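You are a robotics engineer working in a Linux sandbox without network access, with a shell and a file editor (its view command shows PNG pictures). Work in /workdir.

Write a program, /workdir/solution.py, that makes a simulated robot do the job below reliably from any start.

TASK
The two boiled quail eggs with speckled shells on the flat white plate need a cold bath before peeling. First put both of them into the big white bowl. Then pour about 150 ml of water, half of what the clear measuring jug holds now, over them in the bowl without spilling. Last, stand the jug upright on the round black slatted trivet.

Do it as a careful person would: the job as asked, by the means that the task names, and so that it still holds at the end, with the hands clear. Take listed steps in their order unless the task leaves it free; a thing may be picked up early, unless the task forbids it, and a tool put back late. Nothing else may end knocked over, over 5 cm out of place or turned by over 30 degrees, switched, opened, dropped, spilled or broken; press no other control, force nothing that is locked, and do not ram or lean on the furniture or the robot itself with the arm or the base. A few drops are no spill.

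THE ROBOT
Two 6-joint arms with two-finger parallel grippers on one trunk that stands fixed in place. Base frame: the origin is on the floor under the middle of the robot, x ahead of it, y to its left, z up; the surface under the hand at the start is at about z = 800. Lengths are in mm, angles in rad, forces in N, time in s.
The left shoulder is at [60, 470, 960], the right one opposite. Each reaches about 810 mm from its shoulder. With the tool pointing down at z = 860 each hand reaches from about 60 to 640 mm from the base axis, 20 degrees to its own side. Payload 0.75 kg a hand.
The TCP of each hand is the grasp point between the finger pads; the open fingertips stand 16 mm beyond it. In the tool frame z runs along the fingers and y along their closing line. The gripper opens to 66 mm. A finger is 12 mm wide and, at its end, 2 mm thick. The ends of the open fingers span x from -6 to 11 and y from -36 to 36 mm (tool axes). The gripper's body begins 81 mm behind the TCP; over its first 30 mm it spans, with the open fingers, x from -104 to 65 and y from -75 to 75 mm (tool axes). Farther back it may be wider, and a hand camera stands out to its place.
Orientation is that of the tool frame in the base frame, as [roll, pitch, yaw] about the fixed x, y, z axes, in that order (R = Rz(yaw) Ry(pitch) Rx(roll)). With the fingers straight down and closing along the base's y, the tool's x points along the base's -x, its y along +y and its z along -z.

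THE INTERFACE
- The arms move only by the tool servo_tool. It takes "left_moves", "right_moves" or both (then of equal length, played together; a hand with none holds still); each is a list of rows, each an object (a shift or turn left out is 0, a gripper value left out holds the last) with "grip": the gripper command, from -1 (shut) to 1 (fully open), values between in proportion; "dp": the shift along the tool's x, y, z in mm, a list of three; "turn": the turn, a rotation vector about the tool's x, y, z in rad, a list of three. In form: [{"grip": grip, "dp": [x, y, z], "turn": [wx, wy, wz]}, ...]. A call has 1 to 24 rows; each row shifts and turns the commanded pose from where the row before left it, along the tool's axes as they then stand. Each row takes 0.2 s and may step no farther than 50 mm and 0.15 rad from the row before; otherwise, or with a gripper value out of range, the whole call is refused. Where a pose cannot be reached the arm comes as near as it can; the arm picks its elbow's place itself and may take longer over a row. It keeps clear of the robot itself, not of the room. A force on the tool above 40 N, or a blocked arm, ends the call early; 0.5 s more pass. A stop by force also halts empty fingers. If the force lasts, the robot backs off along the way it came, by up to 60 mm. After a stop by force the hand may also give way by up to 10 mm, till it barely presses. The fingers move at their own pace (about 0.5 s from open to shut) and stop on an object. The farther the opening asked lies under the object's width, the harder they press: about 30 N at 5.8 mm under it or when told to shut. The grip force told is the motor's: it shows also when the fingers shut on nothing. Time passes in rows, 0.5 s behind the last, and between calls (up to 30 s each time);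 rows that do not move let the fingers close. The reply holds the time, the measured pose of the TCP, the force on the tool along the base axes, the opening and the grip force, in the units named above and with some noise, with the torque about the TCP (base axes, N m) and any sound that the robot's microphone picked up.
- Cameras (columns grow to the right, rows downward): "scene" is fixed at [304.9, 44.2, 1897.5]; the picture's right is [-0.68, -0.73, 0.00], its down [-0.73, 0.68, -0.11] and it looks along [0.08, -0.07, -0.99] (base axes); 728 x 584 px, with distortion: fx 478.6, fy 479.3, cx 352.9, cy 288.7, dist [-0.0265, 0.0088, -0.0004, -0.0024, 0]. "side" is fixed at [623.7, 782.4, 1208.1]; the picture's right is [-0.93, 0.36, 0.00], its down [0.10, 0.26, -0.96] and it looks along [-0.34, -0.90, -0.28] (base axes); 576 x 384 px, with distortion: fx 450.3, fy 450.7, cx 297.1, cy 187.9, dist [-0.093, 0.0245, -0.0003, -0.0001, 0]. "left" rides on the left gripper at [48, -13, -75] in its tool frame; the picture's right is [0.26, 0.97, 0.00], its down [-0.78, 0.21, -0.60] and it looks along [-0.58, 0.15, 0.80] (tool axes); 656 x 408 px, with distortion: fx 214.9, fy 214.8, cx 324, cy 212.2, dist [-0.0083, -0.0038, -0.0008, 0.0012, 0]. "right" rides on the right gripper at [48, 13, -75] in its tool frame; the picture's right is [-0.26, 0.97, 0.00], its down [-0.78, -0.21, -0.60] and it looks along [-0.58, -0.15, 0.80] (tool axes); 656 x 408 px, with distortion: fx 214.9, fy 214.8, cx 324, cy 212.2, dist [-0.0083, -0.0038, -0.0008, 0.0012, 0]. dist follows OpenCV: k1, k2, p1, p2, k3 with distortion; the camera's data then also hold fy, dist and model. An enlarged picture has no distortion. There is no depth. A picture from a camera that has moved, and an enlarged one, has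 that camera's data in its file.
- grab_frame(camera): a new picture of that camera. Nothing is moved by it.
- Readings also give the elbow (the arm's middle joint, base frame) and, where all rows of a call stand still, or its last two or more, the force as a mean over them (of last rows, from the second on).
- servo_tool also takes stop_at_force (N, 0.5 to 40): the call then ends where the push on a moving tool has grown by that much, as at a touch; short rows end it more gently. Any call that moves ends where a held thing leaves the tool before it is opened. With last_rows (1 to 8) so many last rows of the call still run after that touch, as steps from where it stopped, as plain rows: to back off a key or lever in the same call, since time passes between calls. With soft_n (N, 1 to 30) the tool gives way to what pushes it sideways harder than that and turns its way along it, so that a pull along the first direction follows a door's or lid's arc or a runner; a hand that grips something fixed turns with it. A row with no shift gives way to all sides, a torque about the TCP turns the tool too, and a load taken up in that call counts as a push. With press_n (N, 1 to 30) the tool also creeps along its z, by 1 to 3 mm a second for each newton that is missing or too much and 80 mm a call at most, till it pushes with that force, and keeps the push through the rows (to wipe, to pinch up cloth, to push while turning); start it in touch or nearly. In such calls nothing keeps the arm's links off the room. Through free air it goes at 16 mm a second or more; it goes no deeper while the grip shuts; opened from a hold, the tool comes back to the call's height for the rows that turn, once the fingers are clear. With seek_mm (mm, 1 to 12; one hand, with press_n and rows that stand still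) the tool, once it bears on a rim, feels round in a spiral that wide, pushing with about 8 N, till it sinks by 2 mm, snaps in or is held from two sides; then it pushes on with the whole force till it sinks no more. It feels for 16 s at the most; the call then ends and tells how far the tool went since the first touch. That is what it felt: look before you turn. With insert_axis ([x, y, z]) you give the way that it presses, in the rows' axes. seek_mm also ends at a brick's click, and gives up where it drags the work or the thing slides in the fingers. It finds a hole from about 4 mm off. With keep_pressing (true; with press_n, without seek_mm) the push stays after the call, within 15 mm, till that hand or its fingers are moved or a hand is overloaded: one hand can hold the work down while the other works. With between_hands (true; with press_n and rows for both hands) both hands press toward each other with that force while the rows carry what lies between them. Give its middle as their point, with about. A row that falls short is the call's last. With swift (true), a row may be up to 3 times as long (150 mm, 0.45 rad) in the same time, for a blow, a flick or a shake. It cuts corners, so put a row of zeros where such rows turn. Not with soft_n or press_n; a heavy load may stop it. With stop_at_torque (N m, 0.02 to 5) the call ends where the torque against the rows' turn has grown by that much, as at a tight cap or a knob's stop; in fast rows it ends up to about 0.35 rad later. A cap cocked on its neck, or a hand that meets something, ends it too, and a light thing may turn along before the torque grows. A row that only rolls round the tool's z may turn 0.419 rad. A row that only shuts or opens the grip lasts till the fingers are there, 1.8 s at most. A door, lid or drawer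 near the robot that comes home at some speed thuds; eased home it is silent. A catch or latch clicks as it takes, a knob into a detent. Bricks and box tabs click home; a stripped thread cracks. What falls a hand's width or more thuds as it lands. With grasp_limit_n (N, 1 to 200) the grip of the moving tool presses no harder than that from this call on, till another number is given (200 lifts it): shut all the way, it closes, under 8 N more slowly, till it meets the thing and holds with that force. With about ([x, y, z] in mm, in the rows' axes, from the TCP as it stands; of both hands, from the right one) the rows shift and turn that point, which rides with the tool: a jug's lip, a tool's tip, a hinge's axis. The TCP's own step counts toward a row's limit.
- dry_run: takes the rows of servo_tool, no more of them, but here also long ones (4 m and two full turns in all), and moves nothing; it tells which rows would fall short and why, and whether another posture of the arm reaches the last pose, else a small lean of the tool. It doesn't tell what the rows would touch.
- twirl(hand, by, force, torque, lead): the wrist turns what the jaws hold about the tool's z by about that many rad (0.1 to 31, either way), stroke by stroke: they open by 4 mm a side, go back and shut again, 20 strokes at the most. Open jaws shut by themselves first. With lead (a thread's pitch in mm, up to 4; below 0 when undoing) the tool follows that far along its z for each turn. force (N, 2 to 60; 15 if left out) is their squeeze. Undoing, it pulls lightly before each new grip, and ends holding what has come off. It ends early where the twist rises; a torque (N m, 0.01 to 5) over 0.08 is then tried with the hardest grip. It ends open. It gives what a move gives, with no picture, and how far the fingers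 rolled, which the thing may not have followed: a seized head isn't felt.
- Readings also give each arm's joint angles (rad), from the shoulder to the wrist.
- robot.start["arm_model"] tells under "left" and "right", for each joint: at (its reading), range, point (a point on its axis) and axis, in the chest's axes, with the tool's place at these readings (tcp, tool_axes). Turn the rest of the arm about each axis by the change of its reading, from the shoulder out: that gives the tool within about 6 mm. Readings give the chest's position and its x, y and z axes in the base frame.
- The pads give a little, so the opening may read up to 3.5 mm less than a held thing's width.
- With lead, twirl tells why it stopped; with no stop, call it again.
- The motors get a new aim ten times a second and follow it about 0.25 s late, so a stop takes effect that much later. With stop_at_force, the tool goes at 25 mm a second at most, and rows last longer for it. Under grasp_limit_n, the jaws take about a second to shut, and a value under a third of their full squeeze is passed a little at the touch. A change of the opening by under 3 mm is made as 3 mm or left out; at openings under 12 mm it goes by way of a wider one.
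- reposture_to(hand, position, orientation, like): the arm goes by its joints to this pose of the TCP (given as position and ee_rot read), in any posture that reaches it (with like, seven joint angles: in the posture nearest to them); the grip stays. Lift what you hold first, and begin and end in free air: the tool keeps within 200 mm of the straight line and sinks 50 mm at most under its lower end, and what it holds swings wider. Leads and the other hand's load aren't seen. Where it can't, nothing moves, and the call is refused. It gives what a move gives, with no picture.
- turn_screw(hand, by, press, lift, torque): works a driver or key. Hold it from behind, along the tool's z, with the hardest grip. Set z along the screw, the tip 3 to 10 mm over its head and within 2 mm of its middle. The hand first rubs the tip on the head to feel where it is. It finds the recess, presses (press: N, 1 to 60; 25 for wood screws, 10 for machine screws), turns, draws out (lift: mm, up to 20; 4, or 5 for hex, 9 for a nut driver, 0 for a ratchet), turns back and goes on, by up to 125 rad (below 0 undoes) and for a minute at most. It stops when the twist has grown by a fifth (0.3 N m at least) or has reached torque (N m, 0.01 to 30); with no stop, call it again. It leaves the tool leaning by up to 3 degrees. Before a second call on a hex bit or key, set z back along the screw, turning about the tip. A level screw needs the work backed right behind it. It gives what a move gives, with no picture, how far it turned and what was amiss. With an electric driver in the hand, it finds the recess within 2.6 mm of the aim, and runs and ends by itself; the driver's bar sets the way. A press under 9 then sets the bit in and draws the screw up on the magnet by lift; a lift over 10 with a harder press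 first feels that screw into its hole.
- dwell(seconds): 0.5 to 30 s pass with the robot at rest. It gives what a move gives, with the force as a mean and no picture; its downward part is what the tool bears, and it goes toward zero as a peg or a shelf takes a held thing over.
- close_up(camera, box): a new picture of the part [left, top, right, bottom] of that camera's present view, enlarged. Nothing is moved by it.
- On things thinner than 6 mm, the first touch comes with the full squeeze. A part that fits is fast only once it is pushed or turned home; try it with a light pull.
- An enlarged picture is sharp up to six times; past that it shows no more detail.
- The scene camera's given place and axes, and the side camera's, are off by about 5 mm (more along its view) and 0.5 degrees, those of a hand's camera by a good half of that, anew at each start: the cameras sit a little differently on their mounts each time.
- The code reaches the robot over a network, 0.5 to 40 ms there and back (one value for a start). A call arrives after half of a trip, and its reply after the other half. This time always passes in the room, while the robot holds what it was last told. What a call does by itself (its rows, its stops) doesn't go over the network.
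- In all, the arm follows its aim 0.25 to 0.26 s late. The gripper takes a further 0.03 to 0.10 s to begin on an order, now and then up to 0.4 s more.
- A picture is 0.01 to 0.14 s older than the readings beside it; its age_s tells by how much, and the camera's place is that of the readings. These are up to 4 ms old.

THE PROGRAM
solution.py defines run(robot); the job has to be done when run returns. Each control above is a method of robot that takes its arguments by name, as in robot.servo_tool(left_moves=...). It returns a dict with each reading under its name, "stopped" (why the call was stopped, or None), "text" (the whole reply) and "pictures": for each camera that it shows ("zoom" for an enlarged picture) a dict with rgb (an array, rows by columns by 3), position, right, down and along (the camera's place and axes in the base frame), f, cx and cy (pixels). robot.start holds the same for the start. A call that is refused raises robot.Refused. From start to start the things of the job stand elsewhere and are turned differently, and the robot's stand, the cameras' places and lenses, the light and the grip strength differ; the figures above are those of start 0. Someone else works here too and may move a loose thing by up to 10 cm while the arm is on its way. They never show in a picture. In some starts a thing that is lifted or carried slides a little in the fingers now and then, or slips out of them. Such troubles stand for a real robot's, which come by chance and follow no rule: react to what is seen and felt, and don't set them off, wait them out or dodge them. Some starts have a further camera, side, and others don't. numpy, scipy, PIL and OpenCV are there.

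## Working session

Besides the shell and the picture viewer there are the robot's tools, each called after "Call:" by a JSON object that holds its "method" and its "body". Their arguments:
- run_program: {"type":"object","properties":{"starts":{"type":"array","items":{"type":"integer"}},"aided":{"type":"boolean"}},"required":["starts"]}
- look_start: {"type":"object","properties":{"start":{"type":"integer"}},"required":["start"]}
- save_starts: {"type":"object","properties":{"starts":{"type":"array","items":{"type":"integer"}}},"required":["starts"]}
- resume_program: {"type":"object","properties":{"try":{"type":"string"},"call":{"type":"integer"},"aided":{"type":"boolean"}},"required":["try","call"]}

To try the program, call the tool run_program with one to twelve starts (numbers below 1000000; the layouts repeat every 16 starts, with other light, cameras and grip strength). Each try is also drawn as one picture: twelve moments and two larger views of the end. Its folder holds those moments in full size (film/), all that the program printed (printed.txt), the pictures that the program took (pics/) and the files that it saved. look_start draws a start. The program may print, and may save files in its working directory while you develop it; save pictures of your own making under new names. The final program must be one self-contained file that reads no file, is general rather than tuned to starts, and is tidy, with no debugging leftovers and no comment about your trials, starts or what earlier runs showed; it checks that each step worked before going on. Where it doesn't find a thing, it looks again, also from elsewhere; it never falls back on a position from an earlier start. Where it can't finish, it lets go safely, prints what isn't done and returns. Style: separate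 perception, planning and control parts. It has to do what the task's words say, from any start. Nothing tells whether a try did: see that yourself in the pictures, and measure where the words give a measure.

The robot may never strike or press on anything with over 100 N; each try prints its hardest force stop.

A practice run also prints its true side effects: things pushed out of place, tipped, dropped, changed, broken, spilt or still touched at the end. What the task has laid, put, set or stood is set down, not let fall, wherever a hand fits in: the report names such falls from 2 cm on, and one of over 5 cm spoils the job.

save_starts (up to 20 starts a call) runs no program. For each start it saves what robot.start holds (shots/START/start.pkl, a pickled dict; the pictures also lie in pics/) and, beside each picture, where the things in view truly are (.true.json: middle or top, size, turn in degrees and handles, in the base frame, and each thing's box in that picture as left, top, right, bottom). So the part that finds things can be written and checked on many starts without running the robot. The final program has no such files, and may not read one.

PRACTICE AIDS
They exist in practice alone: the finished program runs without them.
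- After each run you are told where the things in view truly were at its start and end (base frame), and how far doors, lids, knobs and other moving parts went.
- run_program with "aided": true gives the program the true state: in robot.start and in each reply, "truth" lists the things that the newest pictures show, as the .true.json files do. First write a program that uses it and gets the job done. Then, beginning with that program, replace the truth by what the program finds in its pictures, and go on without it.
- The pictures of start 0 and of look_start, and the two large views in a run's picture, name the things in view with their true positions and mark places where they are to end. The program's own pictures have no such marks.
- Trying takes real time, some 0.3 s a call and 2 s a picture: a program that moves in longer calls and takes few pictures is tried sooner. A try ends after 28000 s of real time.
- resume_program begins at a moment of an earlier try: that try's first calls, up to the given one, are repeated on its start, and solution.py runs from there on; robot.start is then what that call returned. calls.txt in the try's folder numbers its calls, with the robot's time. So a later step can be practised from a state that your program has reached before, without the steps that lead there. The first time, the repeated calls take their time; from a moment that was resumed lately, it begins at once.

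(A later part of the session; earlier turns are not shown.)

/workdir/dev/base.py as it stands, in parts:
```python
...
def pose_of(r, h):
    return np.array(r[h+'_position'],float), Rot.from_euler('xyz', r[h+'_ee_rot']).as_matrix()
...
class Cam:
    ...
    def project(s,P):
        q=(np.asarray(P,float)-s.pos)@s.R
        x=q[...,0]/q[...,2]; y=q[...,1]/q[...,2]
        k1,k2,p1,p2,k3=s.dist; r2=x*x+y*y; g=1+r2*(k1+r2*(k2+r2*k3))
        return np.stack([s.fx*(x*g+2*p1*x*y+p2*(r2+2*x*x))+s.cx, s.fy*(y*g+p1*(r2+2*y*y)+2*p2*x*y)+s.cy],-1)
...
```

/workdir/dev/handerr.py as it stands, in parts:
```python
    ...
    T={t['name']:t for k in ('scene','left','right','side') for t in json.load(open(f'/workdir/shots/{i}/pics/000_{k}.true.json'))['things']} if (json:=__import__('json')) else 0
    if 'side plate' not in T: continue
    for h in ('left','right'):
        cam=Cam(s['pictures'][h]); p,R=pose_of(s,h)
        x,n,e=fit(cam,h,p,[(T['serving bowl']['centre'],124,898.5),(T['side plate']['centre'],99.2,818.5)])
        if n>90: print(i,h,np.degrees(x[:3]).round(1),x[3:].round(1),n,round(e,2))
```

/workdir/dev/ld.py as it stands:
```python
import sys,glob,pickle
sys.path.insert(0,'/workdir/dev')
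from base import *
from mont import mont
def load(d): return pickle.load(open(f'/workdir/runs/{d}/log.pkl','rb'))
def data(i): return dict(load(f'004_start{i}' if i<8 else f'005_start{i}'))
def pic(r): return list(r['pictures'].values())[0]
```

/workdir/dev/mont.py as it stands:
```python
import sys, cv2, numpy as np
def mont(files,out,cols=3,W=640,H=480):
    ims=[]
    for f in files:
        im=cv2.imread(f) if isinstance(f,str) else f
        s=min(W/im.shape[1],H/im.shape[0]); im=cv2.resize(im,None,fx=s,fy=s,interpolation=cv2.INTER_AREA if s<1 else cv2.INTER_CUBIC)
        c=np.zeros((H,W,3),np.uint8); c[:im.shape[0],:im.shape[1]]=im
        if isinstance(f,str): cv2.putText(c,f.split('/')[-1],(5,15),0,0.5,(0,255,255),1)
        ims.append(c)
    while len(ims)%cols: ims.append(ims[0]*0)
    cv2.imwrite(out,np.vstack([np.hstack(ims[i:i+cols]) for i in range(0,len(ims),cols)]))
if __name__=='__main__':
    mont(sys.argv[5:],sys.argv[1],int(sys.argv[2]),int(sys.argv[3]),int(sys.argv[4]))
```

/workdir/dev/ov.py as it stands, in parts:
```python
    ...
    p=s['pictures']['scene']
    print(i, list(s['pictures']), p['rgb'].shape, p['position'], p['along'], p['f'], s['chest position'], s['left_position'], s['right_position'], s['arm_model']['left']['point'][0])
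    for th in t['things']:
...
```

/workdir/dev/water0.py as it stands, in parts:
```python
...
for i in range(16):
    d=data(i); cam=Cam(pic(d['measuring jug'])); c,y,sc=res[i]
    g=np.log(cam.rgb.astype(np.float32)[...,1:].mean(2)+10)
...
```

View /workdir/dev/m.png

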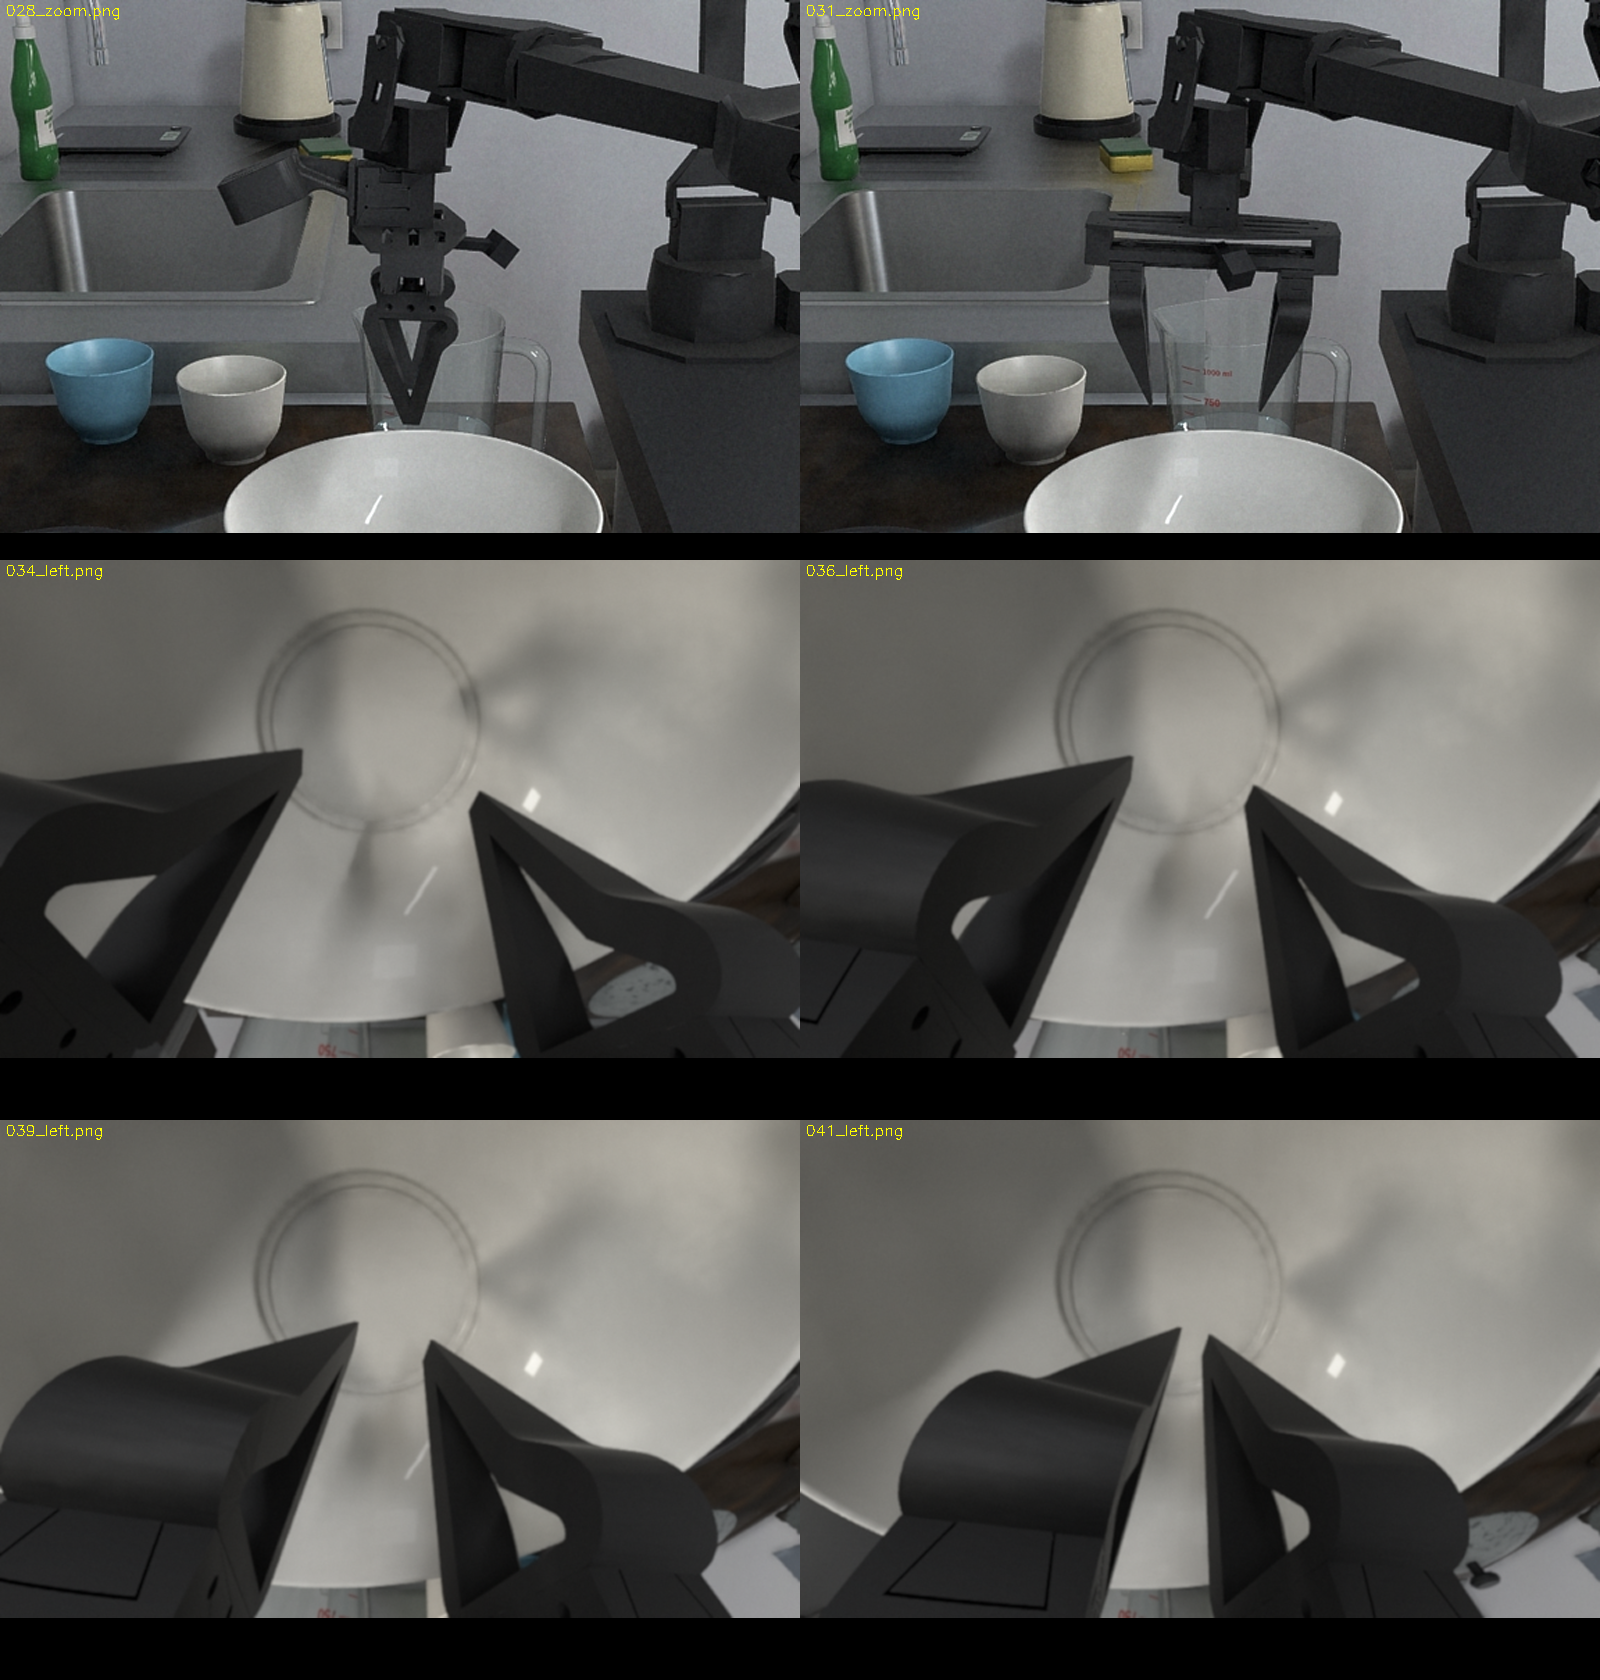

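```bash
cd /workdir/dev; cat > t1.py <<'E'
from ld import *
import json
ims=[]
for i in range(16):
    d=data(i); c=Cam(pic(d['scene']))
    # top view rectified at z=830: x up, y left
    xs=np.arange(850,50,-2.5); ys=np.arange(600,-650,-2.5)
    X,Y=np.meshgrid(xs,ys,indexing='ij'); uv=c.project(np.stack([X,Y,X*0+830],-1)).astype(np.float32)
    im=cv2.remap(c.rgb[...,::-1],uv[...,0],uv[...,1],cv2.INTER_LINEAR); im=np.ascontiguousarray(im)
    cv2.putText(im,str(i),(5,20),0,.7,(0,255,255),2); ims.append(im)
    T={}
    for t in d['scene']['truth']: T.setdefault(t['name'],[]).append(t)
    j=T['measuring jug'][0]
    print(i,'jug',np.round(j['centre'][:2]),j['yaw'],'bowl',np.round(T['serving bowl'][0]['centre'][:2]),'plate',np.round(T['side plate'][0]['centre'][:2]),'trivet',np.round(T['trivet'][0]['centre'][:2]), 'cam',c.pos.round())
print([(k,len(v)) for k,v in T.items()])
mont(ims,'m.png',4,500,320)
E
python t1.py
```

```text
Traceback (most recent call last):
  File "/workdir/dev/t1.py", line 14, in <module>
    print(i,'jug',np.round(j['centre'][:2]),j['yaw'],'bowl',np.round(T['serving bowl'][0]['centre'][:2]),'plate',np.round(T['side plate'][0]['centre'][:2]),'trivet',np.round(T['trivet'][0]['centre'][:2]), 'cam',c.pos.round())
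                                                                                                                          ~^^^^^^^^^^^^^^
KeyError: 'side plate'
```

View /workdir/dev/m.png

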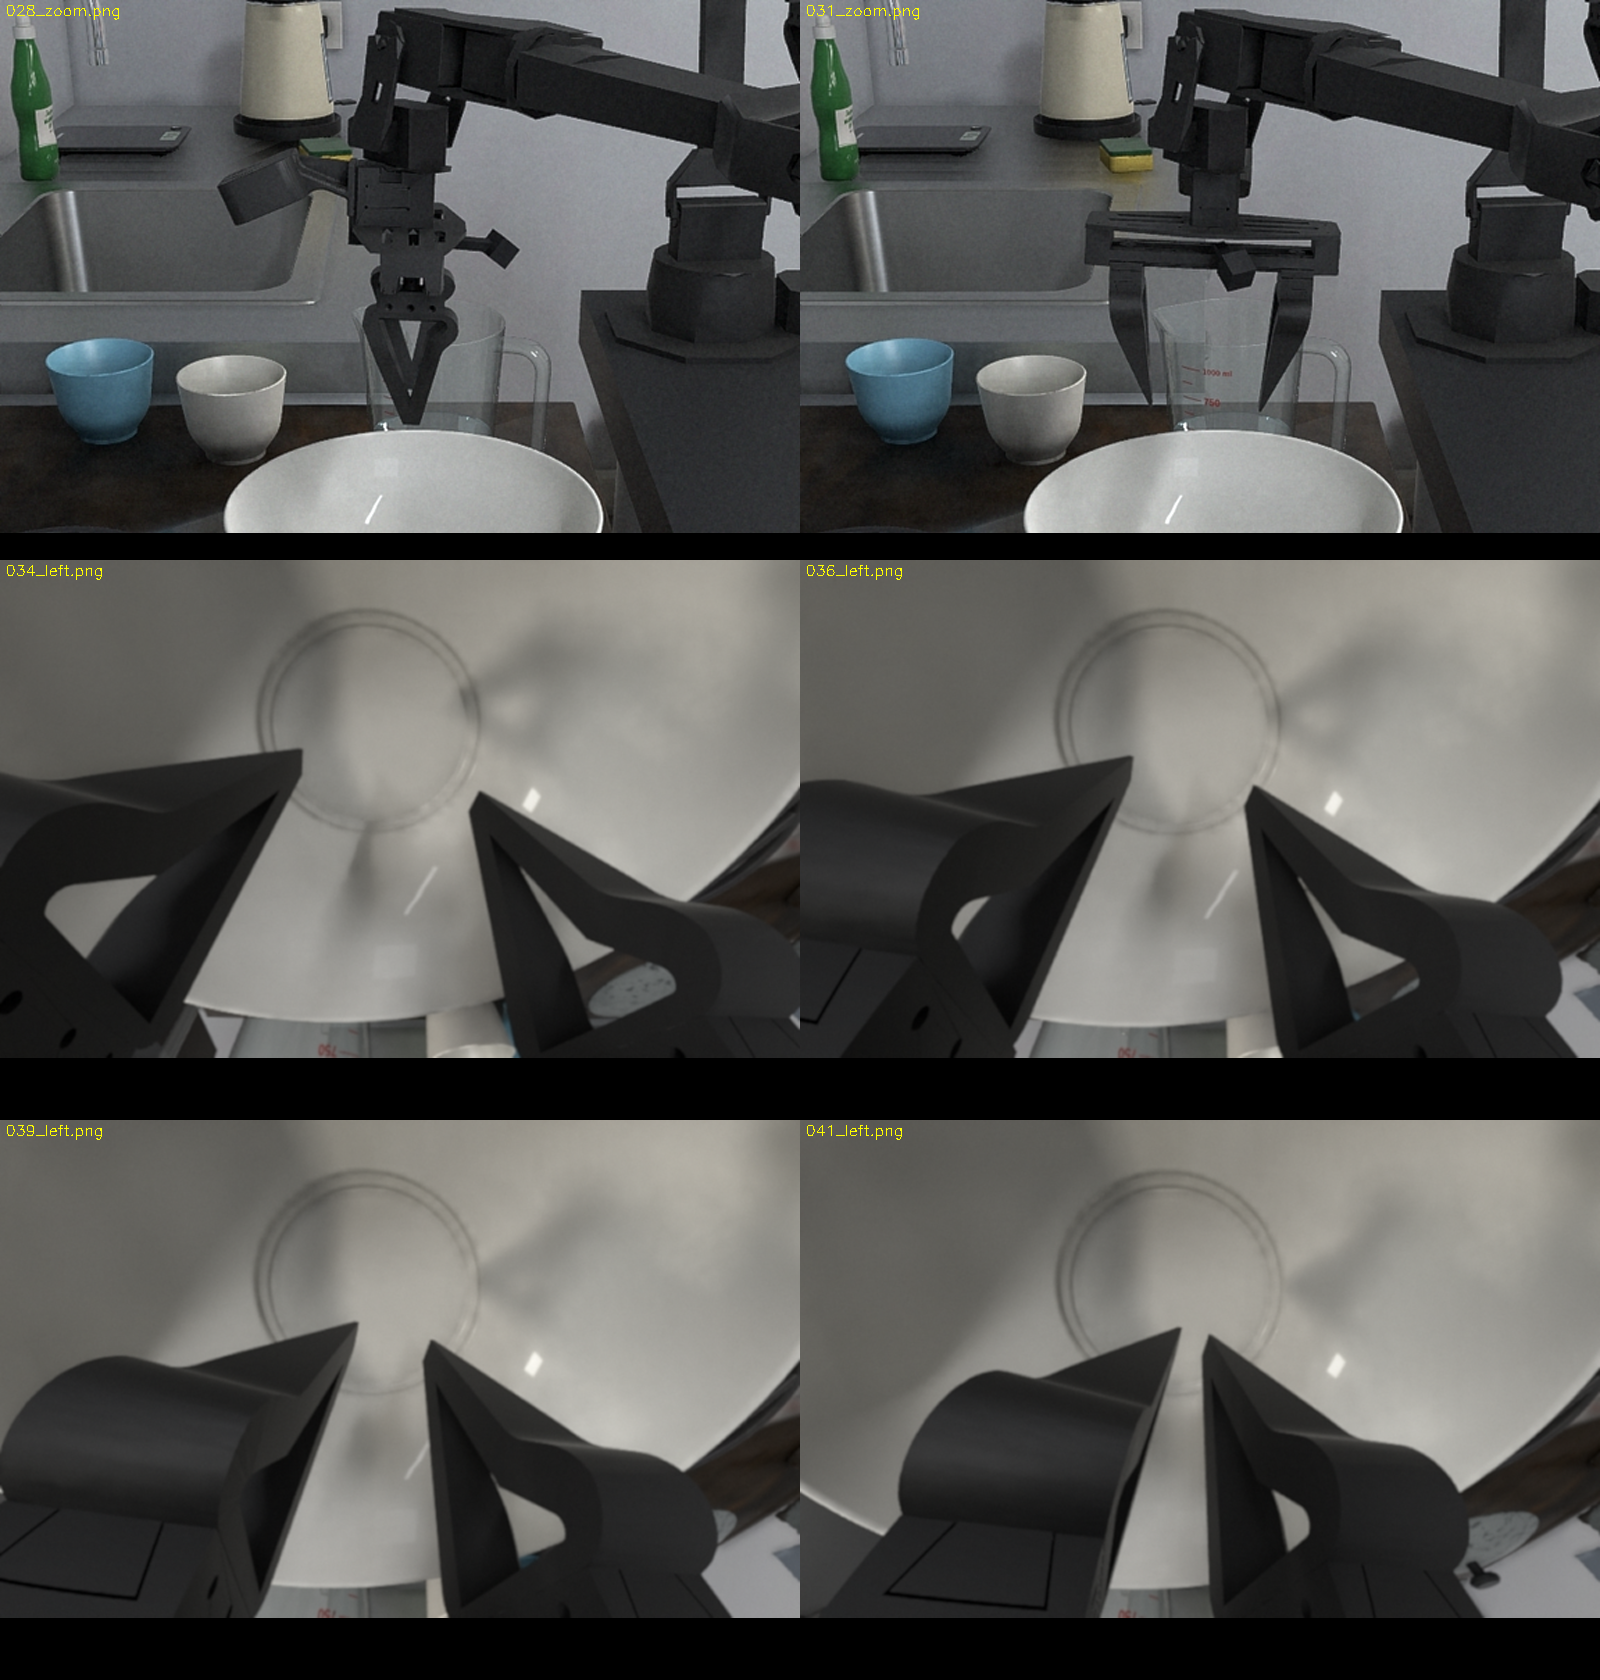

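```bash
cd /workdir/dev; cat >> ld.py <<'E'
import json
def truth(i):
    out=[]
    srcs=[r.get('truth',[]) for r in data(i).values()]
    for k in ('scene','left','right','side'):
        try: srcs.append(json.load(open(f'/workdir/shots/{i}/pics/000_{k}.true.json'))['things'])
        except FileNotFoundError: pass
    for s in srcs:
        for t in s:
            if 'centre' in t and not any(o['name']==t['name'] and np.linalg.norm(np.subtract(o['centre'],t['centre']))<5 for o in out): out.append(t)
    T={}
    for t in out: T.setdefault(t['name'],[]).append(t)
    return T
E
cat > t1.py <<'E'
from ld import *
ims=[]
for i in range(16):
    d=data(i); c=Cam(pic(d['scene']))
    xs=np.arange(850,50,-2.5); ys=np.arange(600,-650,-2.5)
    X,Y=np.meshgrid(xs,ys,indexing='ij'); uv=c.project(np.stack([X,Y,X*0+830],-1)).astype(np.float32)
    im=cv2.remap(c.rgb[...,::-1],uv[...,0],uv[...,1],cv2.INTER_LINEAR); im=np.ascontiguousarray(im)
    cv2.putText(im,str(i),(5,20),0,.7,(0,255,255),2); ims.append(im)
    T=truth(i)
    j=T['measuring jug'][0]
    g=lambda n: np.round(T[n][0]['centre'][:2]) if n in T else None
    print(i,'jug',np.round(j['centre'][:2]),j['yaw'],'bowl',g('serving bowl'),'plate',g('side plate'),'trivet',g('trivet'), 'cam',c.pos.round())
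print([(k,len(v),v[0].get('size')) for k,v in T.items()])
mont(ims,'m.png',4,500,320)
E
python t1.py
```

```text
0 jug [ 290. -310.] -90.0 bowl [363. -56.] plate [380. 200.] trivet [651. -71.] cam [ 305.   44. 1898.]
1 jug [ 359. -106.] 118.0 bowl [370. 160.] plate [380. 400.] trivet [616. 128.] cam [ 662.   49. 1917.]
2 jug [ 338. -384.] -104.0 bowl [ 370. -140.] plate [380. 100.] trivet [ 638. -173.] cam [ 466. -422. 1898.]
3 jug [ 396. -295.] 46.0 bowl [420.  10.] plate None trivet [674. -79.] cam [ 722.  122. 2018.]
4 jug [ 333. -348.] -69.0 bowl [370. -40.] plate [380. 200.] trivet [ 621. -143.] cam [ 619.  -24. 1844.]
5 jug [ 370. -164.] -13.0 bowl [370. 110.] plate [380. 350.] trivet [659. 102.] cam [  92.   57. 1876.]
6 jug [ 334. -424.] -19.0 bowl [ 370. -140.] plate None trivet [ 694. -186.] cam [ 408. -279. 1928.]
7 jug [ 336. -295.] 100.0 bowl [370. -40.] plate [380. 200.] trivet [ 598. -108.] cam [ 508. -329. 1842.]
8 jug [ 337. -433.] -20.0 bowl [ 370. -140.] plate [380. 100.] trivet [ 692. -216.] cam [ 583. -407. 1892.]
9 jug [ 362. -239.] 149.0 bowl [370.  60.] plate [380. 300.] trivet [620.  20.] cam [ 732.   60. 1801.]
10 jug [ 370. -455.] -91.0 bowl [ 370. -140.] plate None trivet [ 694. -188.] cam [ 521.  118. 1971.]
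11 jug [ 324. -338.] 101.0 bowl [381. -74.] plate [380. 200.] trivet [ 647. -108.] cam [ 360. -242. 1909.]
12 jug [ 340. -177.] 157.0 bowl [370.  60.] plate [380. 300.] trivet [631.  22.] cam [ 355.  167. 1865.]
13 jug [ 352. -144.] 77.0 bowl [370. 150.] plate [380. 400.] trivet [692. 124.] cam [ 796.   69. 1909.]
14 jug [ 335. -298.] -137.0 bowl [370. -40.] plate [380. 200.] trivet [ 687. -101.] cam [ 473. -131. 1900.]
15 jug [ 365. -242.] -146.0 bowl [370.  10.] plate [380. 250.] trivet [628. -37.] cam [ 843. -246. 2135.]
[('quail egg', 2, [34.0, 27.0, 27.0]), ('serving bowl', 1, [250.0, 246.0, 100.0]), ('measuring jug', 1, [173.0, 120.0, 145.0]), ('trivet', 1, [180.0, 180.0, 18.0]), ('side plate', 1, [200.0, 197.0, 20.0]), ('cup of peas', 1, [96.0, 94.0, 75.0]), ('right burner knob', 1, None)]
```

View /workdir/dev/m.png

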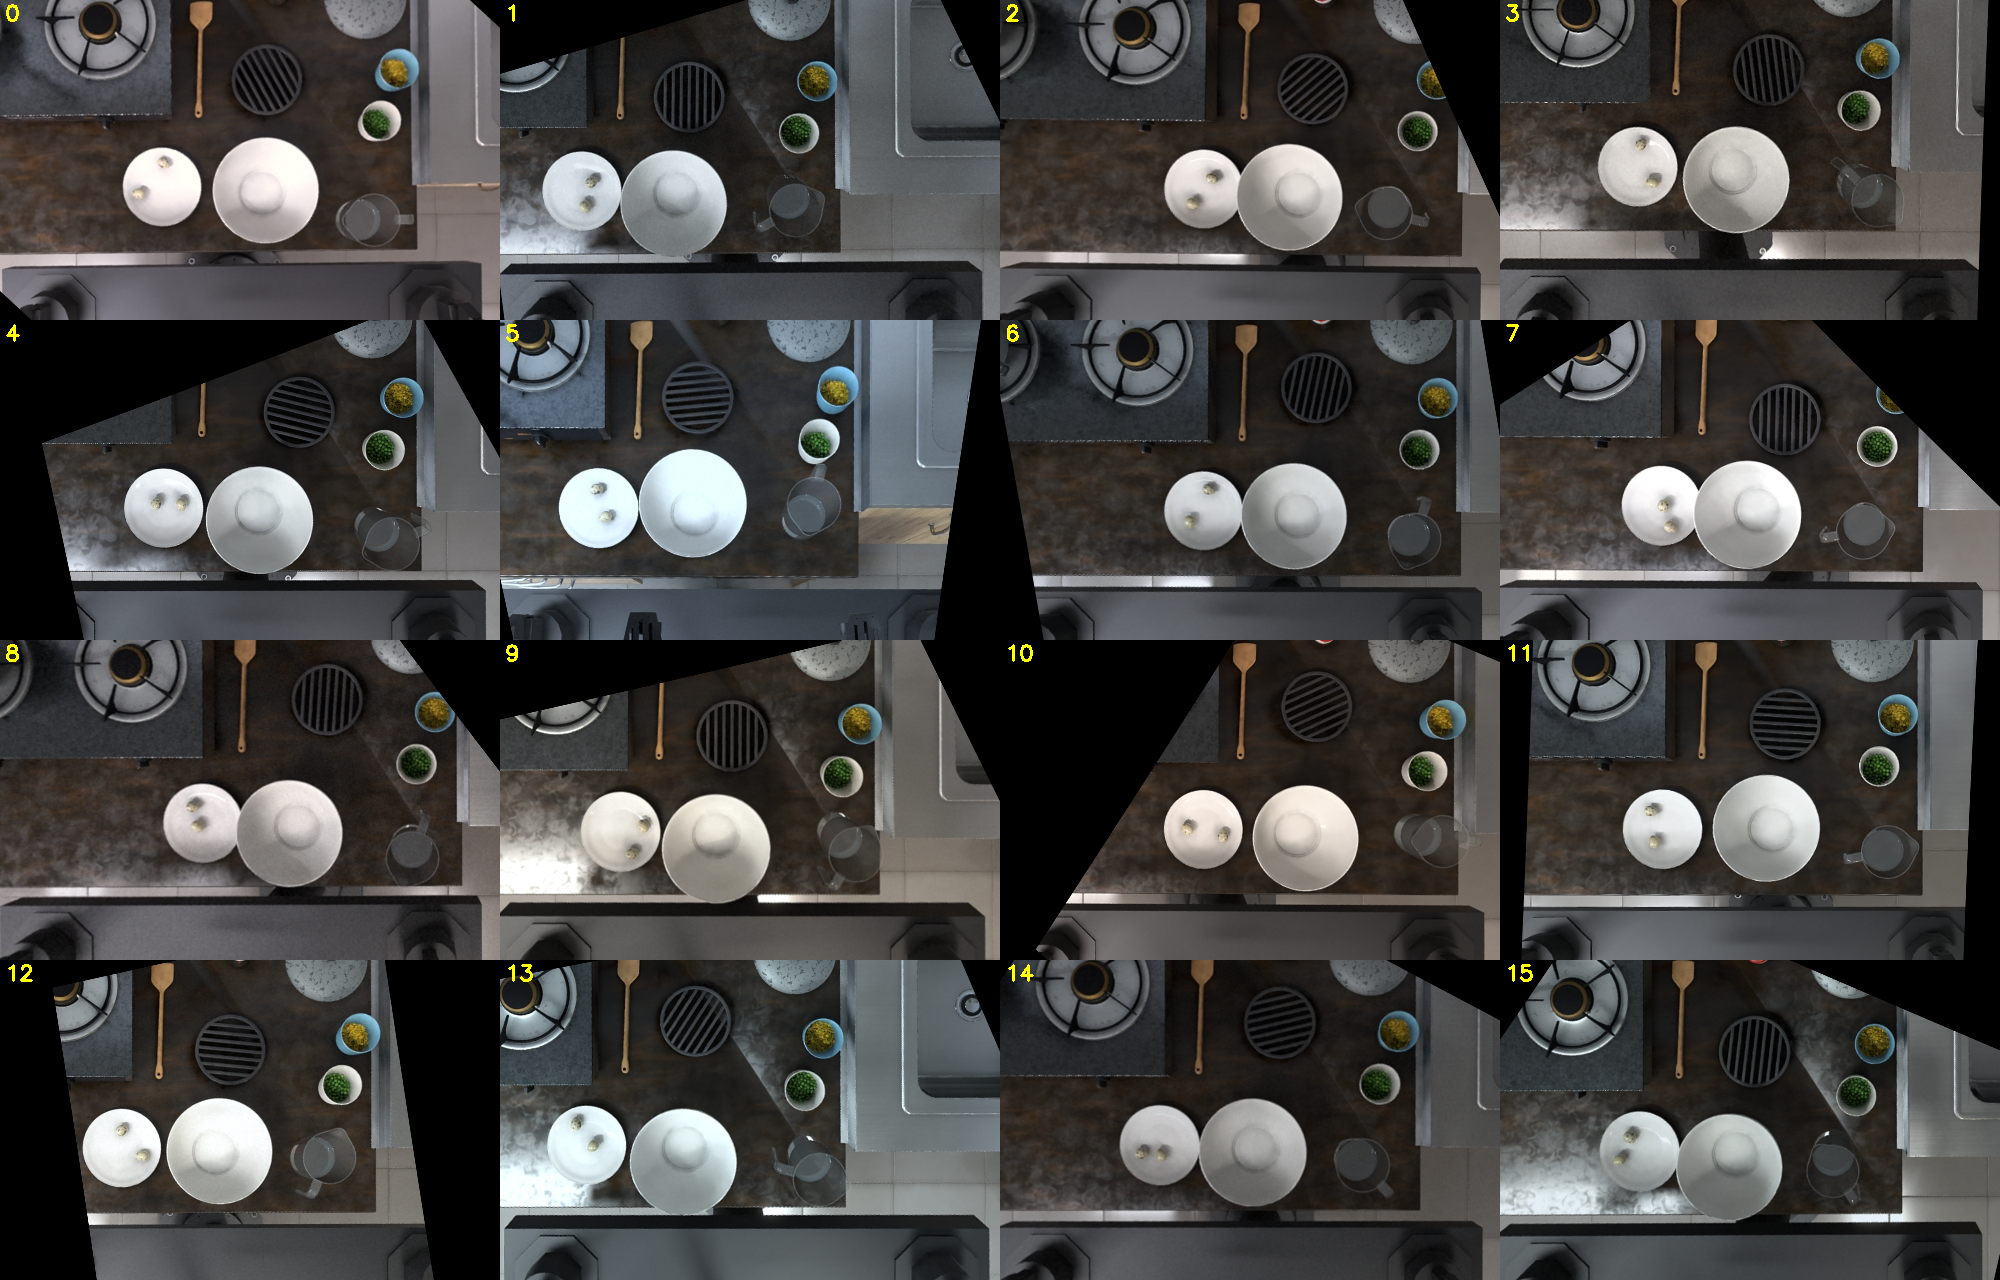

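```bash
cd /workdir; ls runs/007_start15/pics/*.png runs/008_start15/pics/*.png runs/006_start15/pics/*.png | tr '\n' ' '; sed -n '/^def qread/,$p' runs/007_start15/solution.py; cut -c1-260 runs/007_start15/printed.txt
```

```text
runs/006_start15/pics/000_left.png runs/006_start15/pics/000_right.png runs/006_start15/pics/000_scene.png runs/006_start15/pics/000_side.png runs/006_start15/pics/002_scene.png runs/006_start15/pics/006_right.png runs/006_start15/pics/009_right.png runs/006_start15/pics/012_right.png runs/006_start15/pics/013_zoom.png runs/006_start15/pics/020_scene.png runs/006_start15/pics/024_right.png runs/006_start15/pics/027_right.png runs/006_start15/pics/030_right.png runs/006_start15/pics/031_zoom.png runs/006_start15/pics/037_scene.png runs/006_start15/pics/041_right.png runs/006_start15/pics/044_right.png runs/006_start15/pics/047_right.png runs/006_start15/pics/048_zoom.png runs/006_start15/pics/055_scene.png runs/007_start15/pics/000_left.png runs/007_start15/pics/000_right.png runs/007_start15/pics/000_scene.png runs/007_start15/pics/000_side.png runs/007_start15/pics/002_scene.png runs/007_start15/pics/004_zoom.png runs/007_start15/pics/005_zoom.png runs/007_start15/pics/010_right.png runs/007_start15/pics/012_right.png runs/007_start15/pics/017_right.png runs/007_start15/pics/018_zoom.png runs/007_start15/pics/019_zoom.png runs/008_start15/pics/024_scene.png runs/008_start15/pics/025_side.png runs/008_start15/pics/033_zoom.png runs/008_start15/pics/034_right.png runs/008_start15/pics/035_zoom.png runs/008_start15/pics/041_zoom.png runs/008_start15/pics/042_right.png runs/008_start15/pics/043_zoom.png runs/008_start15/pics/047_zoom.png runs/008_start15/pics/048_right.png runs/008_start15/pics/049_zoom.png runs/008_start15/pics/055_zoom.png runs/008_start15/pics/056_right.png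 runs/008_start15/pics/057_zoom.png runs/008_start15/pics/061_zoom.png runs/008_start15/pics/062_zoom.png park 4.6 cmd [  34.165  181.153 1130.   ] err [-1.065 -4.653 -3.8  ] [ 0.8 -0.9  0.6] F [-0.9, -14.9, 8.6] T [0.06, 0.01, 0.04] w 66.0 0.1 q [1.672, -0.182, 0.0, 1.55, -0.014, 1.791, 0.017] None []
park 4.6 cmd [  34.165 -181.153 1130.   ] err [-1.065  2.953 -2.8  ] [-0.2 -0.5 -0.4] F [0.0, 13.9, 7.9] T [0.34, 0.0, -0.02] w 66.0 0.1 q [1.667, -0.194, 0.0, 1.56, -0.007, 1.782, 0.012] None []
go 8.2 cmd [ 600. -250. 1200.] err [-3.3 -2.4 -1.2] [0.4 1.1 0.3] F [-15.6, -6.9, -7.2] T [0.02, 0.32, 0.05] w 66.0 0.1 q [0.379, 0.106, 0.0, 1.422, 0.054, 0.379, -0.044] None []
go 12.2 cmd [ 268.939 -246.224 1033.769] err [1.661 0.324 4.731] [ 1.1 -0.7  0.2] F [1.6, -0.6, 4.4] T [0.19, -0.16, 0.23] w 28.0 0.1 q [1.21, 0.047, 0.0, 1.787, -0.646, 1.772, 2.211] None []
go 13.3 cmd [ 272.95  -252.171  926.802] err [-0.25   2.771  5.898] [ 0.9 -0.5  0.1] F [0.9, 3.2, 5.9] T [-0.21, 0.09, -0.12] w 28.0 0.1 q [1.199, 0.188, 0.0, 1.986, -0.634, 1.496, 2.407] None []
go 15.3 cmd [ 297.019 -287.854  885.   ] err [-0.419  4.854  4.6  ] [ 1.  -0.4 -0. ] F [-1.6, 3.1, 7.2] T [-0.17, 0.0, -0.17] w 27.8 0.0 q [1.096, 0.225, 0.0, 2.115, -0.703, 1.316, 2.449] None []
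{'centre': [365.0, -243.0, 872.0], 'yaw': -145.0, 'tilt': 0, 'foot_top_z': [800.0, 945.0], 'handles': [[299.0, -288.0, 880.0]]}
grip 16.3 cmd [ 297.019 -287.854  885.   ] err [-0.419  4.154  3.9  ] [ 1.1 -0.5 -0.1] F [-1.2, 4.0, 5.6] T [-0.03, -0.06, -0.16] w 9.8 26.3 q [1.094, 0.225, 0.0, 2.117, -0.705, 1.312, 2.45] None []
{'centre': [367.0, -242.0, 872.0], 'yaw': -145.0, 'tilt': 0, 'foot_top_z': [800.0, 945.0], 'handles': [[301.0, -288.0, 880.0]]}
go 18.1 cmd [ 297.019 -287.854  945.   ] err [ -3.019  -2.346 -10.2  ] [-1.6  1.9  0.6] F [-0.1, -0.4, -15.6] T [0.04, 0.2, 0.24] w 9.8 26.2 q [1.089, 0.129, 0.0, 2.072, -0.677, 1.456, 2.3] None []
{'centre': [361.0, -248.0, 905.0], 'yaw': -143.0, 'tilt': 9, 'foot_top_z': [819.0, 991.0], 'handles': [[298.0, -295.0, 925.0]]}
go 20.6 cmd [ 297.019 -287.854 1045.   ] err [ -2.119   1.354 -12.9  ] [-1.5  2.5  0.7] F [-1.5, 1.8, -14.8] T [0.13, 0.4, 0.1] w 9.8 26.3 q [1.089, -0.007, 0.0, 1.878, -0.672, 1.712, 2.091] None []
{'centre': [362.0, -245.0, 1003.0], 'yaw': -143.0, 'tilt': 10, 'foot_top_z': [916.0, 1089.0], 'handles': [[300.0, -292.0, 1023.0]]}
{'centre': [362.0, -245.0, 1006.0], 'yaw': -143.0, 'tilt': 9, 'foot_top_z': [920.0, 1092.0], 'handles': [[300.0, -292.0, 1026.0]]}
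```

```bash
cd /workdir; P=runs/007_start15/pics; Q=runs/008_start15/pics; python dev/mont.py dev/m.png 3 660 500 $P/010_right.png $P/012_right.png $P/017_right.png $Q/034_right.png $Q/048_right.png $Q/056_right.png $Q/033_zoom.png $Q/047_zoom.png $Q/061_zoom.png
```

```text
(no output)
```

View /workdir/dev/m.png

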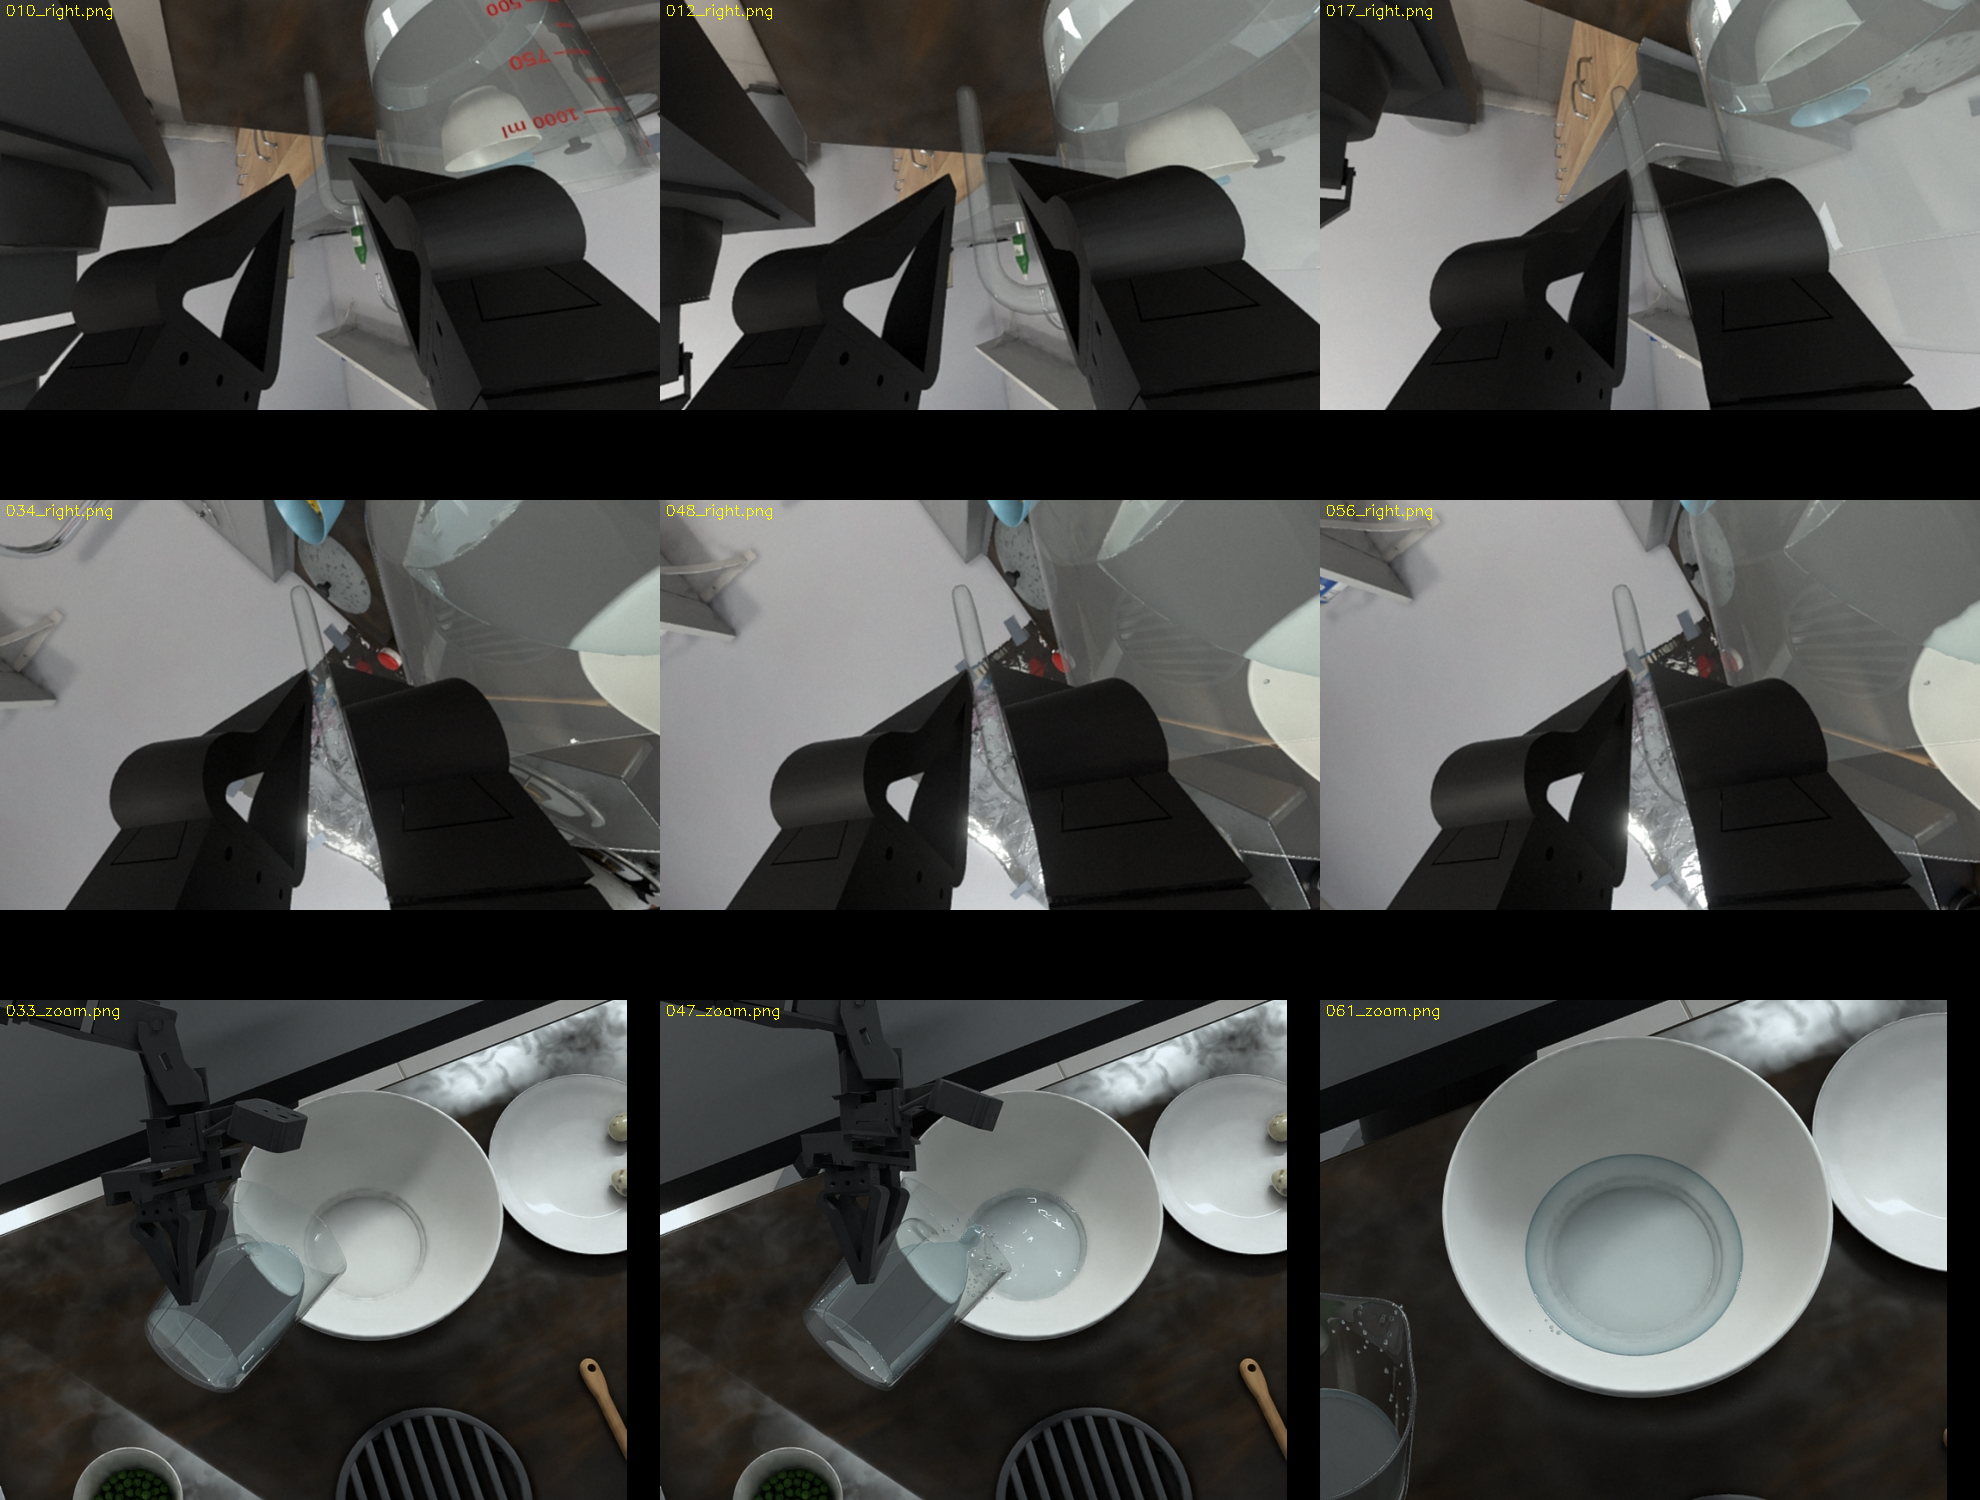

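```bash
cd /workdir/dev; cat > t2.py <<'E'
from ld import *
L=load('009_start12'); ims=[]
for k,(tag,r) in enumerate(L):
    if tag in('side0','side1'):
        prev=[x for t,x in L[:k] if 'left_position' in x][-1]; p,R=pose_of(prev,'left'); c=Cam(pic(r))
        u=np.arange(-130,130,.3); z=np.arange(-230,40,.3); Z,U=np.meshgrid(z,u,indexing='ij')
        P=np.stack([U,U*0,Z] if tag=='side0' else [U*0,U,Z],-1)@R.T+p
        uv=c.project(P).astype(np.float32); im=cv2.remap(c.rgb[...,::-1],uv[...,0],uv[...,1],cv2.INTER_CUBIC)
        im=(255*(im/255.)**.55).astype(np.uint8)
        for v in range(-120,121,20):
            x=int((v+130)/.3); cv2.line(im,(x,0),(x,im.shape[0]),(0,255,255) if v==0 else (0,120,0),1); cv2.putText(im,str(v),(x+2,12),0,.4,(0,0,255))
        for v in range(-220,40,20):
            y=int((v+230)/.3); cv2.line(im,(0,y),(im.shape[1],y),(0,255,255) if v==0 else (0,120,0),1); cv2.putText(im,str(v),(2,y-2),0,.4,(0,0,255))
        ims.append(im); print((c.pos-p)@R)
cv2.imwrite('m.png',np.hstack(ims))
E
python t2.py
```

```text
[   5.394  753.571 -298.134]
[ 756.501   -2.767 -301.869]
```

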